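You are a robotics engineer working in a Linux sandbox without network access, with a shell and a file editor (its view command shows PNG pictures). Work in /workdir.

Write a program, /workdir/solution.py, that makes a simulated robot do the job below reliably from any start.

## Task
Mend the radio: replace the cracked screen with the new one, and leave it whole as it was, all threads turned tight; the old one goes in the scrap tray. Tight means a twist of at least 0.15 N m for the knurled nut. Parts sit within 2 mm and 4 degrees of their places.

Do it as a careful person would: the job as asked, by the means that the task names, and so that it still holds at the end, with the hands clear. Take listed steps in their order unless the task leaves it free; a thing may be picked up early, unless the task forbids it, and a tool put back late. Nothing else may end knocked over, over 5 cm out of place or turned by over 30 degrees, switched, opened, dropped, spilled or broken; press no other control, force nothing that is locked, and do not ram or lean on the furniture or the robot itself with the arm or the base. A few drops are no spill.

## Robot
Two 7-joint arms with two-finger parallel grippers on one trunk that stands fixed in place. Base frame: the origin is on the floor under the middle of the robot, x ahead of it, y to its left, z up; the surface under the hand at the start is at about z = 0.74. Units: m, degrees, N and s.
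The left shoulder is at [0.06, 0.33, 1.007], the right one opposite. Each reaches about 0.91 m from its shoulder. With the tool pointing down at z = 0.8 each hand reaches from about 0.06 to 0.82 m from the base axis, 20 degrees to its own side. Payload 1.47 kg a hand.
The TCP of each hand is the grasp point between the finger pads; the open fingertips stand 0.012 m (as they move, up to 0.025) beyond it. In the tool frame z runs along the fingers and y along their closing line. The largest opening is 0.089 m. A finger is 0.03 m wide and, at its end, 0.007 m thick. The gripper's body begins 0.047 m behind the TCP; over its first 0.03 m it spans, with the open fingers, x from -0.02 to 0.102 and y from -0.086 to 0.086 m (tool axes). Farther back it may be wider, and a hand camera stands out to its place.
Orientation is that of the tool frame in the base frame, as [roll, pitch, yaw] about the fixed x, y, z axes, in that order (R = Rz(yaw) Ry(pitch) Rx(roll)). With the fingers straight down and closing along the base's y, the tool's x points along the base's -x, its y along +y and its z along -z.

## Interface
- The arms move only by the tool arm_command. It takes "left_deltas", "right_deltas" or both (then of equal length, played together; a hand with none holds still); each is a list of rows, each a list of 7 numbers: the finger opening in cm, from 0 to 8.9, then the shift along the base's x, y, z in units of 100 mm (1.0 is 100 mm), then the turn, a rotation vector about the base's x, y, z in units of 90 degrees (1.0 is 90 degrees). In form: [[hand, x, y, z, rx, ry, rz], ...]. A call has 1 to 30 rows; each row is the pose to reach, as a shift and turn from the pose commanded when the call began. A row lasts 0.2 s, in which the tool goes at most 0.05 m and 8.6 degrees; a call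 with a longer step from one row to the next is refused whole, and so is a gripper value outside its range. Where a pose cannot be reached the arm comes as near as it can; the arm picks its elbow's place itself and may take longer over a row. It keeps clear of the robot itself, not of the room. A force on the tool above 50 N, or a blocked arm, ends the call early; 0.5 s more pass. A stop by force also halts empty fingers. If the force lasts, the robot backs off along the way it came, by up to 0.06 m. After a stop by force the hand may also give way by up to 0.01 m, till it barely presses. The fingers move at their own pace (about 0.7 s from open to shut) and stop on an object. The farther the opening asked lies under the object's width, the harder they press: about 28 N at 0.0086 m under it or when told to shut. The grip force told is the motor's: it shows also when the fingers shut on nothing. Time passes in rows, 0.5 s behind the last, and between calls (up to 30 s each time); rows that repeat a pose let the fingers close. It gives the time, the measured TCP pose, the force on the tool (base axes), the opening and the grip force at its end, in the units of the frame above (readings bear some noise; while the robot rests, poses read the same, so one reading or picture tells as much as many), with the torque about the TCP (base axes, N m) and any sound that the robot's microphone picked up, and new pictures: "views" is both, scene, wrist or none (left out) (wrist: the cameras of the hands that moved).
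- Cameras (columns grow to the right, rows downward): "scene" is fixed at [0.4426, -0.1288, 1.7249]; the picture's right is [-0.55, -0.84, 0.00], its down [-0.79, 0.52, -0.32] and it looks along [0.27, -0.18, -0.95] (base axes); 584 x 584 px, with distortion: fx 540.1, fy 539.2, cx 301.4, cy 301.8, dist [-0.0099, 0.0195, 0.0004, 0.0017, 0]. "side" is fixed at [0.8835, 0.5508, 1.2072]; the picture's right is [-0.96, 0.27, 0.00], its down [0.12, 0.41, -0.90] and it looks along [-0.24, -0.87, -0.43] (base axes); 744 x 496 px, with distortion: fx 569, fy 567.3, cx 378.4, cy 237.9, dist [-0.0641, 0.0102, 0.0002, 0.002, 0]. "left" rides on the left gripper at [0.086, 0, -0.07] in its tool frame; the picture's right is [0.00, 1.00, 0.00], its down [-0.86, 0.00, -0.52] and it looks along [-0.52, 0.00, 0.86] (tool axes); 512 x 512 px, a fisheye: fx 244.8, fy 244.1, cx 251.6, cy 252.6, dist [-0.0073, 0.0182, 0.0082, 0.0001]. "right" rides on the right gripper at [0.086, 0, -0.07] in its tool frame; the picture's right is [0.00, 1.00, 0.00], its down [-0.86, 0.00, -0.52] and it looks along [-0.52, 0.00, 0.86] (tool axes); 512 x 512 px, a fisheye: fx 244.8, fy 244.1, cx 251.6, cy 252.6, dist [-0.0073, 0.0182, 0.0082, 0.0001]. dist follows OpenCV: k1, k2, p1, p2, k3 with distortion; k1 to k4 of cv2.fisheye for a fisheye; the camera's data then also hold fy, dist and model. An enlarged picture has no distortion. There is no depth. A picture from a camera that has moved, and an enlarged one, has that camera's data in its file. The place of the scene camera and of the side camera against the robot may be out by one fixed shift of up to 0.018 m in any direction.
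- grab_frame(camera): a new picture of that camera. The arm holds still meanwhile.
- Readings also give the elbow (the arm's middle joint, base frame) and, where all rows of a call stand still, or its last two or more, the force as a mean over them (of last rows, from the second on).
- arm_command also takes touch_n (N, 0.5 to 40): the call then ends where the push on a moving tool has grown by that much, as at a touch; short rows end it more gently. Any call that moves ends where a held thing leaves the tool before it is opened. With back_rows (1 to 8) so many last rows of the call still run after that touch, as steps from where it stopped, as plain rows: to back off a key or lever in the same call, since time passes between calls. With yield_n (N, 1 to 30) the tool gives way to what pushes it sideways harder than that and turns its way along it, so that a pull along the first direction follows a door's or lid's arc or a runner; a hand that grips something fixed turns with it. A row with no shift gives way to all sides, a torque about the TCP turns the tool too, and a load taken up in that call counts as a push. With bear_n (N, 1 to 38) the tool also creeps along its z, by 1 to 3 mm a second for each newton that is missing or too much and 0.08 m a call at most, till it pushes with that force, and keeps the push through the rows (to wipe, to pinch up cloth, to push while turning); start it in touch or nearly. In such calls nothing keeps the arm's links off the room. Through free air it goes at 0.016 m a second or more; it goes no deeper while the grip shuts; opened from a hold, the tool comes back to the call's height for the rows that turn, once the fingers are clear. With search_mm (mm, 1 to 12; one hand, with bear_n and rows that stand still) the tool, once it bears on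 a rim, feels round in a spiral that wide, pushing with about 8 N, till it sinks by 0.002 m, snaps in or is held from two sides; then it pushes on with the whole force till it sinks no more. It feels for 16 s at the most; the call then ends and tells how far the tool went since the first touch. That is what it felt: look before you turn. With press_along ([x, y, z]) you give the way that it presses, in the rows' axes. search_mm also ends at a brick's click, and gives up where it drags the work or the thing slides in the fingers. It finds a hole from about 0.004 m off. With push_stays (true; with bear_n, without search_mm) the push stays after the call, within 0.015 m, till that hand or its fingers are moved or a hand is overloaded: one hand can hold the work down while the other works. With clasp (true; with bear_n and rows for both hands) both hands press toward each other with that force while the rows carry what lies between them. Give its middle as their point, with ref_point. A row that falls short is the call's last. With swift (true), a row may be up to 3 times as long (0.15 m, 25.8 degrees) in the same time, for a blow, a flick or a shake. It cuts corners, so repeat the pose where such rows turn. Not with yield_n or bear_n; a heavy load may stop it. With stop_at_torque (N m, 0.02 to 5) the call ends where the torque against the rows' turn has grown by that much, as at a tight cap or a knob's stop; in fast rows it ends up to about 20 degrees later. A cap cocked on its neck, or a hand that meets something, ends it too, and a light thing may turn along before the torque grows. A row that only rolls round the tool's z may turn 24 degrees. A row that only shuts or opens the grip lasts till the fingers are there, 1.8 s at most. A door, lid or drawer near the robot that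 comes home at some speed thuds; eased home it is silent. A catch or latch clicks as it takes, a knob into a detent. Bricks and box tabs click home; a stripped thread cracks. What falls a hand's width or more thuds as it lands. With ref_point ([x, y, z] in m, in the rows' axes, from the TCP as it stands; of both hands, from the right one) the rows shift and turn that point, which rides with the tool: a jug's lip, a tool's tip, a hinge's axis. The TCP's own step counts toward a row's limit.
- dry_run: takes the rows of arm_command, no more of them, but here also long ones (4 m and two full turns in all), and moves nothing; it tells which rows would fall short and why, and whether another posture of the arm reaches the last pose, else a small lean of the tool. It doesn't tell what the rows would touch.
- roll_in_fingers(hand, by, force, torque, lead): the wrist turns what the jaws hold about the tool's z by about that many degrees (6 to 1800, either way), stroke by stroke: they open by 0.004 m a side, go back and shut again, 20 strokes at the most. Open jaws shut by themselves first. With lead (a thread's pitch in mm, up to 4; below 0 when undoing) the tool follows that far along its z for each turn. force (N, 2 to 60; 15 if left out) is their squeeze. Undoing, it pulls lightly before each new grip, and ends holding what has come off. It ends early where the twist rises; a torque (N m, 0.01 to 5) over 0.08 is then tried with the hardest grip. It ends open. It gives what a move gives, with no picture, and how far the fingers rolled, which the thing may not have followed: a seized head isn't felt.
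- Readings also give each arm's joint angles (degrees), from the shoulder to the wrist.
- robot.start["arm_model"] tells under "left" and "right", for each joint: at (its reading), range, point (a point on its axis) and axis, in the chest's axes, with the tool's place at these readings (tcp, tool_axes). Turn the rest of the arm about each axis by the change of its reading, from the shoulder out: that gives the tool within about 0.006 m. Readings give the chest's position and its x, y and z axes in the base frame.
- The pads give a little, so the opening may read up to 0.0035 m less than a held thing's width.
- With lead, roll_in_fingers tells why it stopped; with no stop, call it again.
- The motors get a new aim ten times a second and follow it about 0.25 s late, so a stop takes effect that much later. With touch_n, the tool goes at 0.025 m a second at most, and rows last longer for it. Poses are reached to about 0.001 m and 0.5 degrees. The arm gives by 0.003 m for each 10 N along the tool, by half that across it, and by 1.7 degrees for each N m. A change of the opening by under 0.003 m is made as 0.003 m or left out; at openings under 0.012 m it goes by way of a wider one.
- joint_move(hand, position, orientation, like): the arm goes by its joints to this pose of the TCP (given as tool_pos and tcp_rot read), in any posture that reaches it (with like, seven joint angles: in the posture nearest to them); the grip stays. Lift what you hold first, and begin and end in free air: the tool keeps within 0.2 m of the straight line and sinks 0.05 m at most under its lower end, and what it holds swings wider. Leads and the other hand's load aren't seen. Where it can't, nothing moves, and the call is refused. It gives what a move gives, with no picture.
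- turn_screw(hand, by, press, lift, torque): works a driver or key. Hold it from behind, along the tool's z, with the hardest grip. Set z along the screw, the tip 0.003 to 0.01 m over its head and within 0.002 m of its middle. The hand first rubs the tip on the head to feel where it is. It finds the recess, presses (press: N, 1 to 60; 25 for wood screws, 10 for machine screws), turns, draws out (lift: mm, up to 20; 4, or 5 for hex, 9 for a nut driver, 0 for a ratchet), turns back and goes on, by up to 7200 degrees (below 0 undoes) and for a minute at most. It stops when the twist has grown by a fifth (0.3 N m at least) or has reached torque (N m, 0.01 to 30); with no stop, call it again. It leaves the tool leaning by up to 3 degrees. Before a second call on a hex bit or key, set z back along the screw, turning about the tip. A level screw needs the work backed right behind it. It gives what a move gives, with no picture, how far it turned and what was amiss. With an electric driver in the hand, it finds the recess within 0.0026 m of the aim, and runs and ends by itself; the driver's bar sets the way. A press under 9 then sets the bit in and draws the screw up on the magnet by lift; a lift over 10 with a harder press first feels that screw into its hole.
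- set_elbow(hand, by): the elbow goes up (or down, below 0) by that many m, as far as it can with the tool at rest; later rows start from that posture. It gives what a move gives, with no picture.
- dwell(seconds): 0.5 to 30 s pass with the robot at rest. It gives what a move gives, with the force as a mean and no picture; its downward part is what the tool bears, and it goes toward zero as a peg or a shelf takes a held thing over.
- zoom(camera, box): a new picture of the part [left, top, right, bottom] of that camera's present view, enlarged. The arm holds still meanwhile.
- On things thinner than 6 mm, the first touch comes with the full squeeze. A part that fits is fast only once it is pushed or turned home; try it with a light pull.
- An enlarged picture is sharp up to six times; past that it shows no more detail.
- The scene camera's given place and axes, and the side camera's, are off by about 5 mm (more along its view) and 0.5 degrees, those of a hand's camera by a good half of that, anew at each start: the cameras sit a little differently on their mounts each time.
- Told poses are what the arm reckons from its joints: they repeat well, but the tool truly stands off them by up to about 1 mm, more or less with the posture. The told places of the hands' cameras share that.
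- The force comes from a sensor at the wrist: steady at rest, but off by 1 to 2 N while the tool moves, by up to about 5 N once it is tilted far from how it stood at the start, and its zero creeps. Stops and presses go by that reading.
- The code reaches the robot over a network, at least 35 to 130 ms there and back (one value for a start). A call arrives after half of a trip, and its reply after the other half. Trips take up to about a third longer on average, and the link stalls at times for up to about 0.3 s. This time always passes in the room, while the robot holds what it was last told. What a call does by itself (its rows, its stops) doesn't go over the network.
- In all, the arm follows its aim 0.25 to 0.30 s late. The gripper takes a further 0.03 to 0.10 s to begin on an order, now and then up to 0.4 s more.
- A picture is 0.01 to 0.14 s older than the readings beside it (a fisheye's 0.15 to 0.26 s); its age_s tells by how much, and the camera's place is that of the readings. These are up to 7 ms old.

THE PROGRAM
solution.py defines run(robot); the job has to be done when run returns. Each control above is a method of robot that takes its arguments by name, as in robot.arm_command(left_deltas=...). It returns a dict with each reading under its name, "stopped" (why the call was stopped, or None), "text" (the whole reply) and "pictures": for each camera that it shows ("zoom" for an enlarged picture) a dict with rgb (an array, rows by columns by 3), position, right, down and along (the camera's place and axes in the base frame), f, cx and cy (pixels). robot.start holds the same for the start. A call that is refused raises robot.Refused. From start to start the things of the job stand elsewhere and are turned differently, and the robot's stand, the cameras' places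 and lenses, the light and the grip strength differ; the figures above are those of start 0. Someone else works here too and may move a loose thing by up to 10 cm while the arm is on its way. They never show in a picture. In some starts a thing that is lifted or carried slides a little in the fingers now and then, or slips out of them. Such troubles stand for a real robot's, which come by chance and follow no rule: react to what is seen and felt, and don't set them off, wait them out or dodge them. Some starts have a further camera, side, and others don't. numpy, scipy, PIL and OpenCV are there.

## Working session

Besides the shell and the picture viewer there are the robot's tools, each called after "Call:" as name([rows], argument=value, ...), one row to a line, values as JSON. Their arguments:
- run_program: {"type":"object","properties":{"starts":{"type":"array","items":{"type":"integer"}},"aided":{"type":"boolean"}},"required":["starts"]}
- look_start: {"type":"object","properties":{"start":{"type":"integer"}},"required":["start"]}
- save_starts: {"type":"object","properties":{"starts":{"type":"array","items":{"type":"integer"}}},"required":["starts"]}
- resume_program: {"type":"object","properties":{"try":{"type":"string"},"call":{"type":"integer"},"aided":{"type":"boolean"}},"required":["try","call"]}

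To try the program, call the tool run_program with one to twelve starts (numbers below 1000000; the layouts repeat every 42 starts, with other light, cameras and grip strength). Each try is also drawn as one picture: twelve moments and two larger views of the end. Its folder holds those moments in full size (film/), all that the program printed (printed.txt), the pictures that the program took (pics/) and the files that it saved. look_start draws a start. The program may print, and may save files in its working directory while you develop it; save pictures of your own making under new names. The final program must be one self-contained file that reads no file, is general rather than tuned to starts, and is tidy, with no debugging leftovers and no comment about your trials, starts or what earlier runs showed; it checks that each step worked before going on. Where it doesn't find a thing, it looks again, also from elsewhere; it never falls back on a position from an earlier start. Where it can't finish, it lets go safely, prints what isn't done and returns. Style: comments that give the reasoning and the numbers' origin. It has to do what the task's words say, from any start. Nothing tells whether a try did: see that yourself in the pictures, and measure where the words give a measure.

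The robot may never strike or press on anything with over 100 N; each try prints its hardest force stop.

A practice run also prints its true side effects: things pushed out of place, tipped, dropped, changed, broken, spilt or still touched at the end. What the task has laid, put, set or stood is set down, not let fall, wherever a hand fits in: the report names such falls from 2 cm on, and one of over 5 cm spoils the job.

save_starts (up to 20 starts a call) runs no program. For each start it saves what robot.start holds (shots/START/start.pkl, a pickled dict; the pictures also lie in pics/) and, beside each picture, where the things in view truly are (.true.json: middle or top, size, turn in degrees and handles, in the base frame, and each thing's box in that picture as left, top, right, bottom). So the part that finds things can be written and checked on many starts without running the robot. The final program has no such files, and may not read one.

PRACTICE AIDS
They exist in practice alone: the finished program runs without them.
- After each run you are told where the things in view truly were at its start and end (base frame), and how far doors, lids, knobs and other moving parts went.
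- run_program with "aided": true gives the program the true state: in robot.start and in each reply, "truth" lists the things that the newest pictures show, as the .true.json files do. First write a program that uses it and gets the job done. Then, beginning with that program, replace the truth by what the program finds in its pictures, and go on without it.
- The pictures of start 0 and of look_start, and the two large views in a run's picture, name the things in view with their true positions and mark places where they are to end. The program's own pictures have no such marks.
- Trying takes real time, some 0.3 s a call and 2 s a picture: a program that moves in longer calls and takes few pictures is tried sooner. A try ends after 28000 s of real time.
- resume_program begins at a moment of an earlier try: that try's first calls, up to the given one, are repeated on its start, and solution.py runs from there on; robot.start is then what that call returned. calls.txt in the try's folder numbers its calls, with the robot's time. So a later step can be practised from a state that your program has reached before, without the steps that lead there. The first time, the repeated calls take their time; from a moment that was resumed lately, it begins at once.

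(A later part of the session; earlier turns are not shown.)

Call:
run_program(starts=[224,225,226,227,228,229,230,231,232,233,234,235])

```text
start 224: the program ran to its end; ended at 716 s after 449 calls; force stops 0; side effects: none; picture: runs/043_start224/film.png
truly, at the start (base frame, m): radio body middle [0.697, -0.429, 0.773], turned -30.0 degrees; new screen middle [0.707, -0.22, 0.749], turned 11.0 degrees; screen frame middle [0.664, -0.486, 0.775], turned -30.0 degrees; face plate middle [0.687, -0.446, 0.783], turned -30.0 degrees; knurled nut middle [0.607, -0.457, 0.789], turned -30.0 degrees; knurled nut middle [0.718, -0.521, 0.789], turned -30.0 degrees; cracked screen middle [0.664, -0.486, 0.77], turned -30.0 degrees; scrap top [0.612, -0.091, 0.744], turned -16.0 degrees; scrap tray middle [0.612, -0.091, 0.752], turned -16.0 degrees
truly, at the end (base frame, m): radio body middle [0.694, -0.43, 0.773], turned -31.0 degrees; new screen middle [0.661, -0.487, 0.77], turned -31.0 degrees; screen frame middle [0.661, -0.487, 0.775], turned -31.0 degrees; face plate middle [0.684, -0.447, 0.783], turned -31.0 degrees; knurled nut middle [0.603, -0.457, 0.789], turned 17.0 degrees; knurled nut middle [0.713, -0.522, 0.789], turned 15.0 degrees; cracked screen middle [0.613, -0.091, 0.753], turned 24.0 degrees; scrap top [0.612, -0.091, 0.744], turned -16.0 degrees
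done: find the radio
done: find the scrap tray and the new screen
done: unscrew the left nut
done: unscrew the right nut
done: take out the face plate
done: take out the screen frame
done: put the cracked screen in the scrap tray
done: fit the new screen
done: fit the screen frame
done: fit the face plate
done: screw the left nut on tight
done: screw the right nut on tight
done: see that the cracked screen still lies in the tray
the radio is mended

start 225: the program ran to its end; ended at 783 s after 459 calls; force stops 0; side effects: none; picture: runs/043_start225/film.png
truly, at the start (base frame, m): radio body middle [0.67, -0.221, 0.773], turned -44.0 degrees; new screen middle [0.674, -0.013, 0.749], turned 152.0 degrees; screen frame middle [0.625, -0.268, 0.775], turned -44.0 degrees; face plate middle [0.657, -0.235, 0.783], turned -44.0 degrees; knurled nut middle [0.576, -0.227, 0.789], turned -44.0 degrees; knurled nut middle [0.668, -0.315, 0.789], turned -44.0 degrees; cracked screen middle [0.625, -0.268, 0.77], turned -44.0 degrees; scrap top [0.86, 0.164, 0.744], turned -133.0 degrees
truly, at the end (base frame, m): radio body middle [0.669, -0.223, 0.773], turned -44.0 degrees; new screen middle [0.624, -0.271, 0.77], turned 136.0 degrees; screen frame middle [0.623, -0.271, 0.775], turned -44.0 degrees; face plate middle [0.655, -0.238, 0.783], turned -44.0 degrees; knurled nut middle [0.574, -0.229, 0.789], turned 26.0 degrees; knurled nut middle [0.666, -0.318, 0.789], turned 8.0 degrees; cracked screen middle [0.86, 0.164, 0.753], turned -10.0 degrees; scrap top [0.86, 0.164, 0.744], turned -133.0 degrees
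done: find the radio
done: find the scrap tray and the new screen
done: unscrew the left nut
done: unscrew the right nut
done: take out the face plate
done: take out the screen frame
done: put the cracked screen in the scrap tray
done: fit the new screen
done: fit the screen frame
done: fit the face plate
done: screw the left nut on tight
done: screw the right nut on tight
done: see that the cracked screen still lies in the tray
the radio is mended

start 226: the program ran to its end; ended at 703 s after 427 calls; force stops 0; side effects: none; picture: runs/043_start226/film.png
truly, at the start (base frame, m): radio body middle [0.675, -0.175, 0.773], turned -53.0 degrees; new screen middle [0.452, -0.23, 0.749], turned -19.0 degrees; screen frame middle [0.623, -0.214, 0.775], turned -53.0 degrees; face plate middle [0.659, -0.187, 0.783], turned -53.0 degrees; knurled nut middle [0.581, -0.166, 0.789], turned -53.0 degrees; knurled nut middle [0.658, -0.268, 0.789], turned -53.0 degrees; cracked screen middle [0.623, -0.214, 0.77], turned -53.0 degrees; scrap top [0.5, 0.107, 0.744], turned 174.0 degrees; scrap tray middle [0.5, 0.107, 0.752], turned 174.0 degrees
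truly, at the end (base frame, m): radio body middle [0.675, -0.176, 0.773], turned -53.0 degrees; new screen middle [0.622, -0.215, 0.77], turned -53.0 degrees; screen frame middle [0.623, -0.216, 0.775], turned -53.0 degrees; face plate middle [0.66, -0.188, 0.783], turned -53.0 degrees; knurled nut middle [0.58, -0.166, 0.789], turned 0.0 degrees; knurled nut middle [0.657, -0.269, 0.789], turned 16.0 degrees; cracked screen middle [0.5, 0.106, 0.753], turned 45.0 degrees; scrap top [0.5, 0.107, 0.744], turned 174.0 degrees
done: find the radio
done: find the scrap tray and the new screen
done: unscrew the left nut
done: unscrew the right nut
done: take out the face plate
done: take out the screen frame
done: put the cracked screen in the scrap tray
done: fit the new screen
done: fit the screen frame
done: fit the face plate
done: screw the left nut on tight
done: screw the right nut on tight
done: see that the cracked screen still lies in the tray
the radio is mended

start 227: the program ran to its end; ended at 775 s after 463 calls; force stops 0; side effects: none; picture: runs/043_start227/film.png
truly, at the start (base frame, m): radio body middle [0.51, -0.165, 0.773], turned -84.0 degrees; new screen middle [0.677, -0.177, 0.749], turned 171.0 degrees; screen frame middle [0.445, -0.173, 0.775], turned -84.0 degrees; face plate middle [0.491, -0.167, 0.783], turned -84.0 degrees; knurled nut middle [0.434, -0.11, 0.789], turned -84.0 degrees; knurled nut middle [0.448, -0.237, 0.789], turned -84.0 degrees; cracked screen middle [0.445, -0.173, 0.77], turned -84.0 degrees; scrap top [0.612, 0.133, 0.744], turned -125.0 degrees; scrap tray middle [0.612, 0.133, 0.752], turned -125.0 degrees
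truly, at the end (base frame, m): radio body middle [0.509, -0.165, 0.773], turned -84.0 degrees; new screen middle [0.444, -0.171, 0.77], turned 96.0 degrees; screen frame middle [0.444, -0.171, 0.775], turned -84.0 degrees; face plate middle [0.49, -0.167, 0.783], turned -84.0 degrees; knurled nut middle [0.434, -0.109, 0.789], turned -47.0 degrees; knurled nut middle [0.446, -0.236, 0.789], turned -28.0 degrees; cracked screen middle [0.612, 0.133, 0.753], turned 160.0 degrees; scrap top [0.612, 0.133, 0.744], turned -125.0 degrees
done: find the radio
done: find the scrap tray and the new screen
done: unscrew the left nut
done: unscrew the right nut
done: take out the face plate
done: take out the screen frame
done: put the cracked screen in the scrap tray
done: fit the new screen
done: fit the screen frame
done: fit the face plate
done: screw the left nut on tight
done: screw the right nut on tight
done: see that the cracked screen still lies in the tray
the radio is mended

start 228: the program ran to its end; ended at 397 s after 227 calls; force stops 0; side effects: none; picture: runs/043_start228/film.png
truly, at the start (base frame, m): radio body middle [0.768, -0.245, 0.773], turned -96.0 degrees; new screen middle [0.564, -0.001, 0.749], turned 128.0 degrees; screen frame middle [0.703, -0.238, 0.775], turned -96.0 degrees; face plate middle [0.749, -0.243, 0.783], turned -96.0 degrees; knurled nut middle [0.706, -0.174, 0.789], turned -96.0 degrees; knurled nut middle [0.692, -0.301, 0.789], turned -96.0 degrees; cracked screen middle [0.703, -0.238, 0.77], turned -96.0 degrees; scrap top [0.779, 0.001, 0.744], turned -69.0 degrees
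truly, at the end (base frame, m): radio body middle [0.768, -0.245, 0.773], turned -96.0 degrees; new screen middle [0.564, -0.001, 0.749], turned 128.0 degrees; screen frame middle [0.535, -0.199, 0.749], turned -96.0 degrees; face plate middle [0.65, -0.481, 0.757], turned -96.0 degrees; knurled nut middle [0.595, -0.115, 0.747], turned -10.0 degrees; knurled nut middle [0.555, -0.3, 0.747], turned -5.0 degrees; cracked screen middle [0.652, -0.087, 0.749], turned -160.0 degrees; scrap top [0.779, 0.001, 0.744], turned -69.0 degrees
done: find the radio
done: find the scrap tray and the new screen
done: unscrew the left nut
done: unscrew the right nut
done: take out the face plate
done: take out the screen frame
put the cracked screen in the scrap tray: the cracked screen slipped out of the fingers
put the cracked screen in the scrap tray: the cracked screen is not where it should be
put the cracked screen in the scrap tray: the cracked screen is not where it should be
put the cracked screen in the scrap tray: the cracked screen is not where it should be
put the cracked screen in the scrap tray: the cracked screen is not where it should be
put the cracked screen in the scrap tray: the cracked screen is not where it should be
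put the cracked screen in the scrap tray: the cracked screen is not where it should be
put the cracked screen in the scrap tray: the cracked screen is not where it should be
not done: put the cracked screen in the scrap tray; fit the new screen; fit the screen frame; fit the face plate; screw the left nut on tight; screw the right nut on tight; see that the cracked screen still lies in the tray

start 229: the program ran to its end; ended at 703 s after 429 calls; force stops 0; side effects: none; picture: runs/043_start229/film.png
truly, at the start (base frame, m): radio body middle [0.656, -0.178, 0.773], turned -20.0 degrees; new screen middle [0.489, -0.252, 0.749], turned -123.0 degrees; screen frame middle [0.634, -0.24, 0.775], turned -20.0 degrees; face plate middle [0.649, -0.196, 0.783], turned -20.0 degrees; knurled nut middle [0.572, -0.222, 0.789], turned -20.0 degrees; knurled nut middle [0.693, -0.265, 0.789], turned -20.0 degrees; cracked screen middle [0.634, -0.24, 0.77], turned -20.0 degrees; scrap top [0.561, 0.049, 0.744], turned -121.0 degrees; scrap tray middle [0.561, 0.049, 0.752], turned -121.0 degrees
truly, at the end (base frame, m): radio body middle [0.656, -0.179, 0.773], turned -20.0 degrees; new screen middle [0.634, -0.241, 0.77], turned 160.0 degrees; screen frame middle [0.634, -0.241, 0.775], turned -20.0 degrees; face plate middle [0.65, -0.198, 0.783], turned -20.0 degrees; knurled nut middle [0.572, -0.222, 0.789], turned 39.0 degrees; knurled nut middle [0.692, -0.266, 0.789], turned 54.0 degrees; cracked screen middle [0.561, 0.048, 0.753], turned 37.0 degrees; scrap top [0.561, 0.049, 0.744], turned -121.0 degrees
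done: find the radio
done: find the scrap tray and the new screen
done: unscrew the left nut
done: unscrew the right nut
done: take out the face plate
done: take out the screen frame
done: put the cracked screen in the scrap tray
done: fit the new screen
done: fit the screen frame
done: fit the face plate
done: screw the left nut on tight
done: screw the right nut on tight
done: see that the cracked screen still lies in the tray
the radio is mended

start 230: the program ran to its end; ended at 778 s after 457 calls; force stops 0; side effects: none; picture: runs/043_start230/film.png
truly, at the start (base frame, m): radio body middle [0.665, -0.214, 0.773], turned -114.0 degrees; new screen middle [0.578, -0.001, 0.749], turned -99.0 degrees; screen frame middle [0.605, -0.187, 0.775], turned -114.0 degrees; face plate middle [0.647, -0.206, 0.783], turned -114.0 degrees; knurled nut middle [0.628, -0.127, 0.789], turned -114.0 degrees; knurled nut middle [0.575, -0.244, 0.789], turned -114.0 degrees; cracked screen middle [0.605, -0.187, 0.77], turned -114.0 degrees; scrap top [0.746, 0.1, 0.744], turned -74.0 degrees; scrap tray middle [0.746, 0.1, 0.752], turned -74.0 degrees
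truly, at the end (base frame, m): radio body middle [0.664, -0.215, 0.773], turned -114.0 degrees; new screen middle [0.604, -0.189, 0.77], turned -114.0 degrees; screen frame middle [0.604, -0.189, 0.775], turned -114.0 degrees; face plate middle [0.646, -0.208, 0.783], turned -114.0 degrees; knurled nut middle [0.626, -0.128, 0.789], turned -38.0 degrees; knurled nut middle [0.574, -0.246, 0.789], turned -58.0 degrees; cracked screen middle [0.746, 0.1, 0.753], turned 161.0 degrees; scrap top [0.746, 0.1, 0.744], turned -74.0 degrees
done: find the radio
done: find the scrap tray and the new screen
done: unscrew the left nut
done: unscrew the right nut
done: take out the face plate
done: take out the screen frame
done: put the cracked screen in the scrap tray
done: fit the new screen
done: fit the screen frame
done: fit the face plate
done: screw the left nut on tight
done: screw the right nut on tight
done: see that the cracked screen still lies in the tray
the radio is mended

start 231: the program ran to its end; ended at 797 s after 467 calls; force stops 0; side effects: none; picture: runs/043_start231/film.png
truly, at the start (base frame, m): radio body middle [0.659, -0.319, 0.773], turned -150.0 degrees; new screen middle [0.73, -0.084, 0.749], turned -38.0 degrees; screen frame middle [0.626, -0.262, 0.775], turned -150.0 degrees; face plate middle [0.649, -0.302, 0.783], turned -150.0 degrees; knurled nut middle [0.679, -0.227, 0.789], turned -150.0 degrees; knurled nut middle [0.568, -0.291, 0.789], turned -150.0 degrees; cracked screen middle [0.626, -0.262, 0.77], turned -150.0 degrees; scrap top [0.664, 0.074, 0.744], turned -83.0 degrees; scrap tray middle [0.664, 0.074, 0.752], turned -83.0 degrees
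truly, at the end (base frame, m): radio body middle [0.658, -0.319, 0.773], turned -150.0 degrees; new screen middle [0.626, -0.263, 0.77], turned 30.0 degrees; screen frame middle [0.626, -0.263, 0.775], turned -150.0 degrees; face plate middle [0.649, -0.302, 0.783], turned -150.0 degrees; knurled nut middle [0.678, -0.227, 0.789], turned -105.0 degrees; knurled nut middle [0.568, -0.291, 0.789], turned -101.0 degrees; cracked screen middle [0.664, 0.073, 0.753], turned 157.0 degrees; scrap top [0.664, 0.074, 0.744], turned -83.0 degrees
done: find the radio
done: find the scrap tray and the new screen
done: unscrew the left nut
done: unscrew the right nut
done: take out the face plate
done: take out the screen frame
done: put the cracked screen in the scrap tray
done: fit the new screen
done: fit the screen frame
done: fit the face plate
done: screw the left nut on tight
done: screw the right nut on tight
done: see that the cracked screen still lies in the tray
the radio is mended

start 232: the program ran to its end; ended at 863 s after 510 calls; force stops 0; side effects: none; picture: runs/043_start232/film.png
truly, at the start (base frame, m): radio body middle [0.771, -0.215, 0.773], turned -83.0 degrees; new screen middle [0.787, 0.002, 0.749], turned 24.0 degrees; screen frame middle [0.705, -0.223, 0.775], turned -83.0 degrees; face plate middle [0.751, -0.217, 0.783], turned -83.0 degrees; knurled nut middle [0.693, -0.16, 0.789], turned -83.0 degrees; knurled nut middle [0.709, -0.287, 0.789], turned -83.0 degrees; cracked screen middle [0.705, -0.223, 0.77], turned -83.0 degrees; scrap top [0.699, 0.228, 0.744], turned -46.0 degrees; scrap tray middle [0.699, 0.228, 0.752], turned -46.0 degrees
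truly, at the end (base frame, m): radio body middle [0.769, -0.214, 0.773], turned -83.0 degrees; new screen middle [0.704, -0.221, 0.77], turned 97.0 degrees; screen frame middle [0.705, -0.221, 0.775], turned -83.0 degrees; face plate middle [0.75, -0.216, 0.783], turned -83.0 degrees; knurled nut middle [0.693, -0.158, 0.789], turned -33.0 degrees; knurled nut middle [0.707, -0.285, 0.789], turned -23.0 degrees; cracked screen middle [0.699, 0.228, 0.753], turned 171.0 degrees; scrap top [0.699, 0.228, 0.744], turned -46.0 degrees
done: find the radio
done: find the scrap tray and the new screen
done: unscrew the left nut
done: unscrew the right nut
done: take out the face plate
done: take out the screen frame
put the cracked screen in the scrap tray: the fingers did not shut on the cracked screen
done: put the cracked screen in the scrap tray
done: fit the new screen
done: fit the screen frame
done: fit the face plate
done: screw the left nut on tight
done: screw the right nut on tight
done: see that the cracked screen still lies in the tray
the radio is mended

start 233: the program ran to its end; ended at 749 s after 437 calls; force stops 0; side effects: none; picture: runs/043_start233/film.png
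truly, at the start (base frame, m): radio body middle [0.707, -0.343, 0.773], turned -71.0 degrees; new screen middle [0.689, -0.149, 0.749], turned 144.0 degrees; screen frame middle [0.645, -0.364, 0.775], turned -71.0 degrees; face plate middle [0.688, -0.349, 0.783], turned -71.0 degrees; knurled nut middle [0.62, -0.305, 0.789], turned -71.0 degrees; knurled nut middle [0.662, -0.426, 0.789], turned -71.0 degrees; cracked screen middle [0.645, -0.364, 0.77], turned -71.0 degrees; scrap top [0.611, 0.016, 0.744], turned 153.0 degrees; scrap tray middle [0.611, 0.016, 0.752], turned 153.0 degrees
truly, at the end (base frame, m): radio body middle [0.706, -0.345, 0.773], turned -71.0 degrees; new screen middle [0.644, -0.366, 0.77], turned 109.0 degrees; screen frame middle [0.644, -0.366, 0.775], turned -71.0 degrees; face plate middle [0.687, -0.352, 0.783], turned -71.0 degrees; knurled nut middle [0.619, -0.307, 0.789], turned -42.0 degrees; knurled nut middle [0.661, -0.428, 0.789], turned -2.0 degrees; cracked screen middle [0.611, 0.015, 0.753], turned 32.0 degrees; scrap top [0.611, 0.016, 0.744], turned 153.0 degrees
done: find the radio
done: find the scrap tray and the new screen
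done: unscrew the left nut
done: unscrew the right nut
done: take out the face plate
done: take out the screen frame
done: put the cracked screen in the scrap tray
done: fit the new screen
done: fit the screen frame
done: fit the face plate
done: screw the left nut on tight
done: screw the right nut on tight
done: see that the cracked screen still lies in the tray
the radio is mended

start 234: the program ran to its end; ended at 902 s after 535 calls; force stops 0; side effects: none; picture: runs/043_start234/film.png
truly, at the start (base frame, m): radio body middle [0.54, -0.145, 0.773], turned -60.0 degrees; new screen middle [0.635, 0.014, 0.749], turned -7.0 degrees; screen frame middle [0.483, -0.178, 0.775], turned -60.0 degrees; face plate middle [0.523, -0.155, 0.783], turned -60.0 degrees; knurled nut middle [0.447, -0.124, 0.789], turned -60.0 degrees; knurled nut middle [0.511, -0.235, 0.789], turned -60.0 degrees; cracked screen middle [0.483, -0.178, 0.77], turned -60.0 degrees; scrap top [0.569, 0.172, 0.744], turned -104.0 degrees; scrap tray middle [0.569, 0.172, 0.752], turned -104.0 degrees
truly, at the end (base frame, m): radio body middle [0.538, -0.145, 0.773], turned -60.0 degrees; new screen middle [0.481, -0.178, 0.77], turned -60.0 degrees; screen frame middle [0.482, -0.178, 0.775], turned -60.0 degrees; face plate middle [0.522, -0.155, 0.783], turned -60.0 degrees; knurled nut middle [0.446, -0.124, 0.789], turned 13.0 degrees; knurled nut middle [0.509, -0.235, 0.789], turned 4.0 degrees; cracked screen middle [0.568, 0.172, 0.753], turned -17.0 degrees; scrap top [0.569, 0.172, 0.744], turned -104.0 degrees
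done: find the radio
done: find the scrap tray and the new screen
unscrew the left nut: the left nut slipped out of the fingers
unscrew the left nut: the fingers did not shut on the left nut
done: unscrew the left nut
done: unscrew the right nut
done: take out the face plate
done: take out the screen frame
done: put the cracked screen in the scrap tray
done: fit the new screen
done: fit the screen frame
done: fit the face plate
done: screw the left nut on tight
done: screw the right nut on tight
done: see that the cracked screen still lies in the tray
the radio is mended

start 235: the program ran to its end; ended at 725 s after 449 calls; force stops 0; side effects: none; picture: runs/043_start235/film.png
truly, at the start (base frame, m): radio body middle [0.504, -0.098, 0.773], turned -160.0 degrees; new screen middle [0.618, 0.135, 0.749], turned 80.0 degrees; screen frame middle [0.481, -0.036, 0.775], turned -160.0 degrees; face plate middle [0.497, -0.079, 0.783], turned -160.0 degrees; knurled nut middle [0.54, -0.01, 0.789], turned -160.0 degrees; knurled nut middle [0.42, -0.055, 0.789], turned -160.0 degrees; cracked screen middle [0.481, -0.036, 0.77], turned -160.0 degrees; scrap top [0.475, 0.138, 0.744], turned -63.0 degrees; scrap tray middle [0.475, 0.138, 0.752], turned -63.0 degrees
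truly, at the end (base frame, m): radio body middle [0.504, -0.097, 0.773], turned -160.0 degrees; new screen middle [0.483, -0.035, 0.77], turned 20.0 degrees; screen frame middle [0.482, -0.035, 0.775], turned -160.0 degrees; face plate middle [0.498, -0.079, 0.783], turned -161.0 degrees; knurled nut middle [0.541, -0.01, 0.789], turned -87.0 degrees; knurled nut middle [0.42, -0.053, 0.789], turned -119.0 degrees; cracked screen middle [0.475, 0.137, 0.753], turned -131.0 degrees; scrap top [0.475, 0.138, 0.744], turned -63.0 degrees
done: find the radio
done: find the scrap tray and the new screen
done: unscrew the left nut
done: unscrew the right nut
done: take out the face plate
done: take out the screen frame
done: put the cracked screen in the scrap tray
done: fit the new screen
done: fit the screen frame
done: fit the face plate
done: screw the left nut on tight
done: screw the right nut on tight
done: see that the cracked screen still lies in the tray
the radio is mended
```

```bash
cd /workdir && ls runs/043_start228 runs/043_start228/pics | head -120 && tail -40 runs/043_start228/calls.txt && cat runs/043_start228/printed.txt
```

```text
runs/043_start228:
calls.txt
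film
film.png
pics
printed.txt
solution.py

runs/043_start228/pics:
000_left.json
000_left.png
000_right.json
000_right.png
000_scene.json
000_scene.png
000_side.json
000_side.png
004_scene.json
004_scene.png
007_zoom.json
007_zoom.png
009_zoom.json
009_zoom.png
012_zoom.json
012_zoom.png
013_right.json
013_right.png
015_zoom.json
015_zoom.png
016_right.json
016_right.png
019_zoom.json
019_zoom.png
020_right.json
020_right.png
022_zoom.json
022_zoom.png
023_right.json
023_right.png
026_scene.json
026_scene.png
029_zoom.json
029_zoom.png
031_zoom.json
031_zoom.png
034_scene.json
034_scene.png
036_zoom.json
036_zoom.png
039_zoom.json
039_zoom.png
041_zoom.json
041_zoom.png
045_zoom.json
045_zoom.png
104_zoom.json
104_zoom.png
114_zoom.json
114_zoom.png
117_zoom.json
117_zoom.png
172_zoom.json
172_zoom.png
180_zoom.json
180_zoom.png
183_zoom.json
183_zoom.png
188_zoom.json
188_zoom.png
190_zoom.json
190_zoom.png
199_zoom.json
199_zoom.png
201_zoom.json
201_zoom.png
207_zoom.json
207_zoom.png
209_zoom.json
209_zoom.png
218_zoom.json
218_zoom.png
220_zoom.json
220_zoom.png
222_zoom.json
222_zoom.png
228_zoom.json
228_zoom.png
232_zoom.json
232_zoom.png
234_zoom.json
234_zoom.png
236_zoom.json
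236_zoom.png
239_zoom.json
239_zoom.png
241_zoom.json
241_zoom.png
243_zoom.json
243_zoom.png
245_zoom.json
245_zoom.png
247_zoom.json
247_zoom.png
249_zoom.json
249_zoom.png
252_zoom.json
252_zoom.png
254_zoom.json
254_zoom.png
256_zoom.json
256_zoom.png
258_zoom.json
258_zoom.png
260_zoom.json
260_zoom.png
262_zoom.json
262_zoom.png
265_zoom.json
265_zoom.png
188 321.3 s arm_command
189 324.1 s arm_command
190 325.3 s arm_command
191 327.3 s arm_command
192 327.4 s zoom
193 330.2 s arm_command
194 331.4 s arm_command
195 333.4 s arm_command
196 333.4 s zoom
197 338.7 s arm_command
198 338.8 s zoom
199 344.0 s arm_command
200 344.0 s zoom
201 349.5 s arm_command
202 349.5 s zoom
203 351.2 s arm_command
204 351.2 s zoom
205 356.9 s arm_command
206 356.9 s zoom
207 358.6 s arm_command
208 358.6 s zoom
209 363.9 s arm_command
210 364.0 s zoom
211 365.6 s arm_command
212 365.7 s zoom
213 371.0 s arm_command
214 371.1 s zoom
215 372.7 s arm_command
216 372.8 s zoom
217 378.4 s arm_command
218 378.5 s zoom
219 380.1 s arm_command
220 380.2 s zoom
221 385.3 s arm_command
222 385.4 s zoom
223 387.0 s arm_command
224 387.0 s zoom
225 392.5 s arm_command
226 392.5 s zoom
227 396.8 s arm_command
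done: find the radio
done: find the scrap tray and the new screen
done: unscrew the left nut
done: unscrew the right nut
done: take out the face plate
done: take out the screen frame
put the cracked screen in the scrap tray: the cracked screen slipped out of the fingers
put the cracked screen in the scrap tray: the cracked screen is not where it should be
put the cracked screen in the scrap tray: the cracked screen is not where it should be
put the cracked screen in the scrap tray: the cracked screen is not where it should be
put the cracked screen in the scrap tray: the cracked screen is not where it should be
put the cracked screen in the scrap tray: the cracked screen is not where it should be
put the cracked screen in the scrap tray: the cracked screen is not where it should be
put the cracked screen in the scrap tray: the cracked screen is not where it should be
not done: put the cracked screen in the scrap tray; fit the new screen; fit the screen frame; fit the face plate; screw the left nut on tight; screw the right nut on tight; see that the cracked screen still lies in the tray
```

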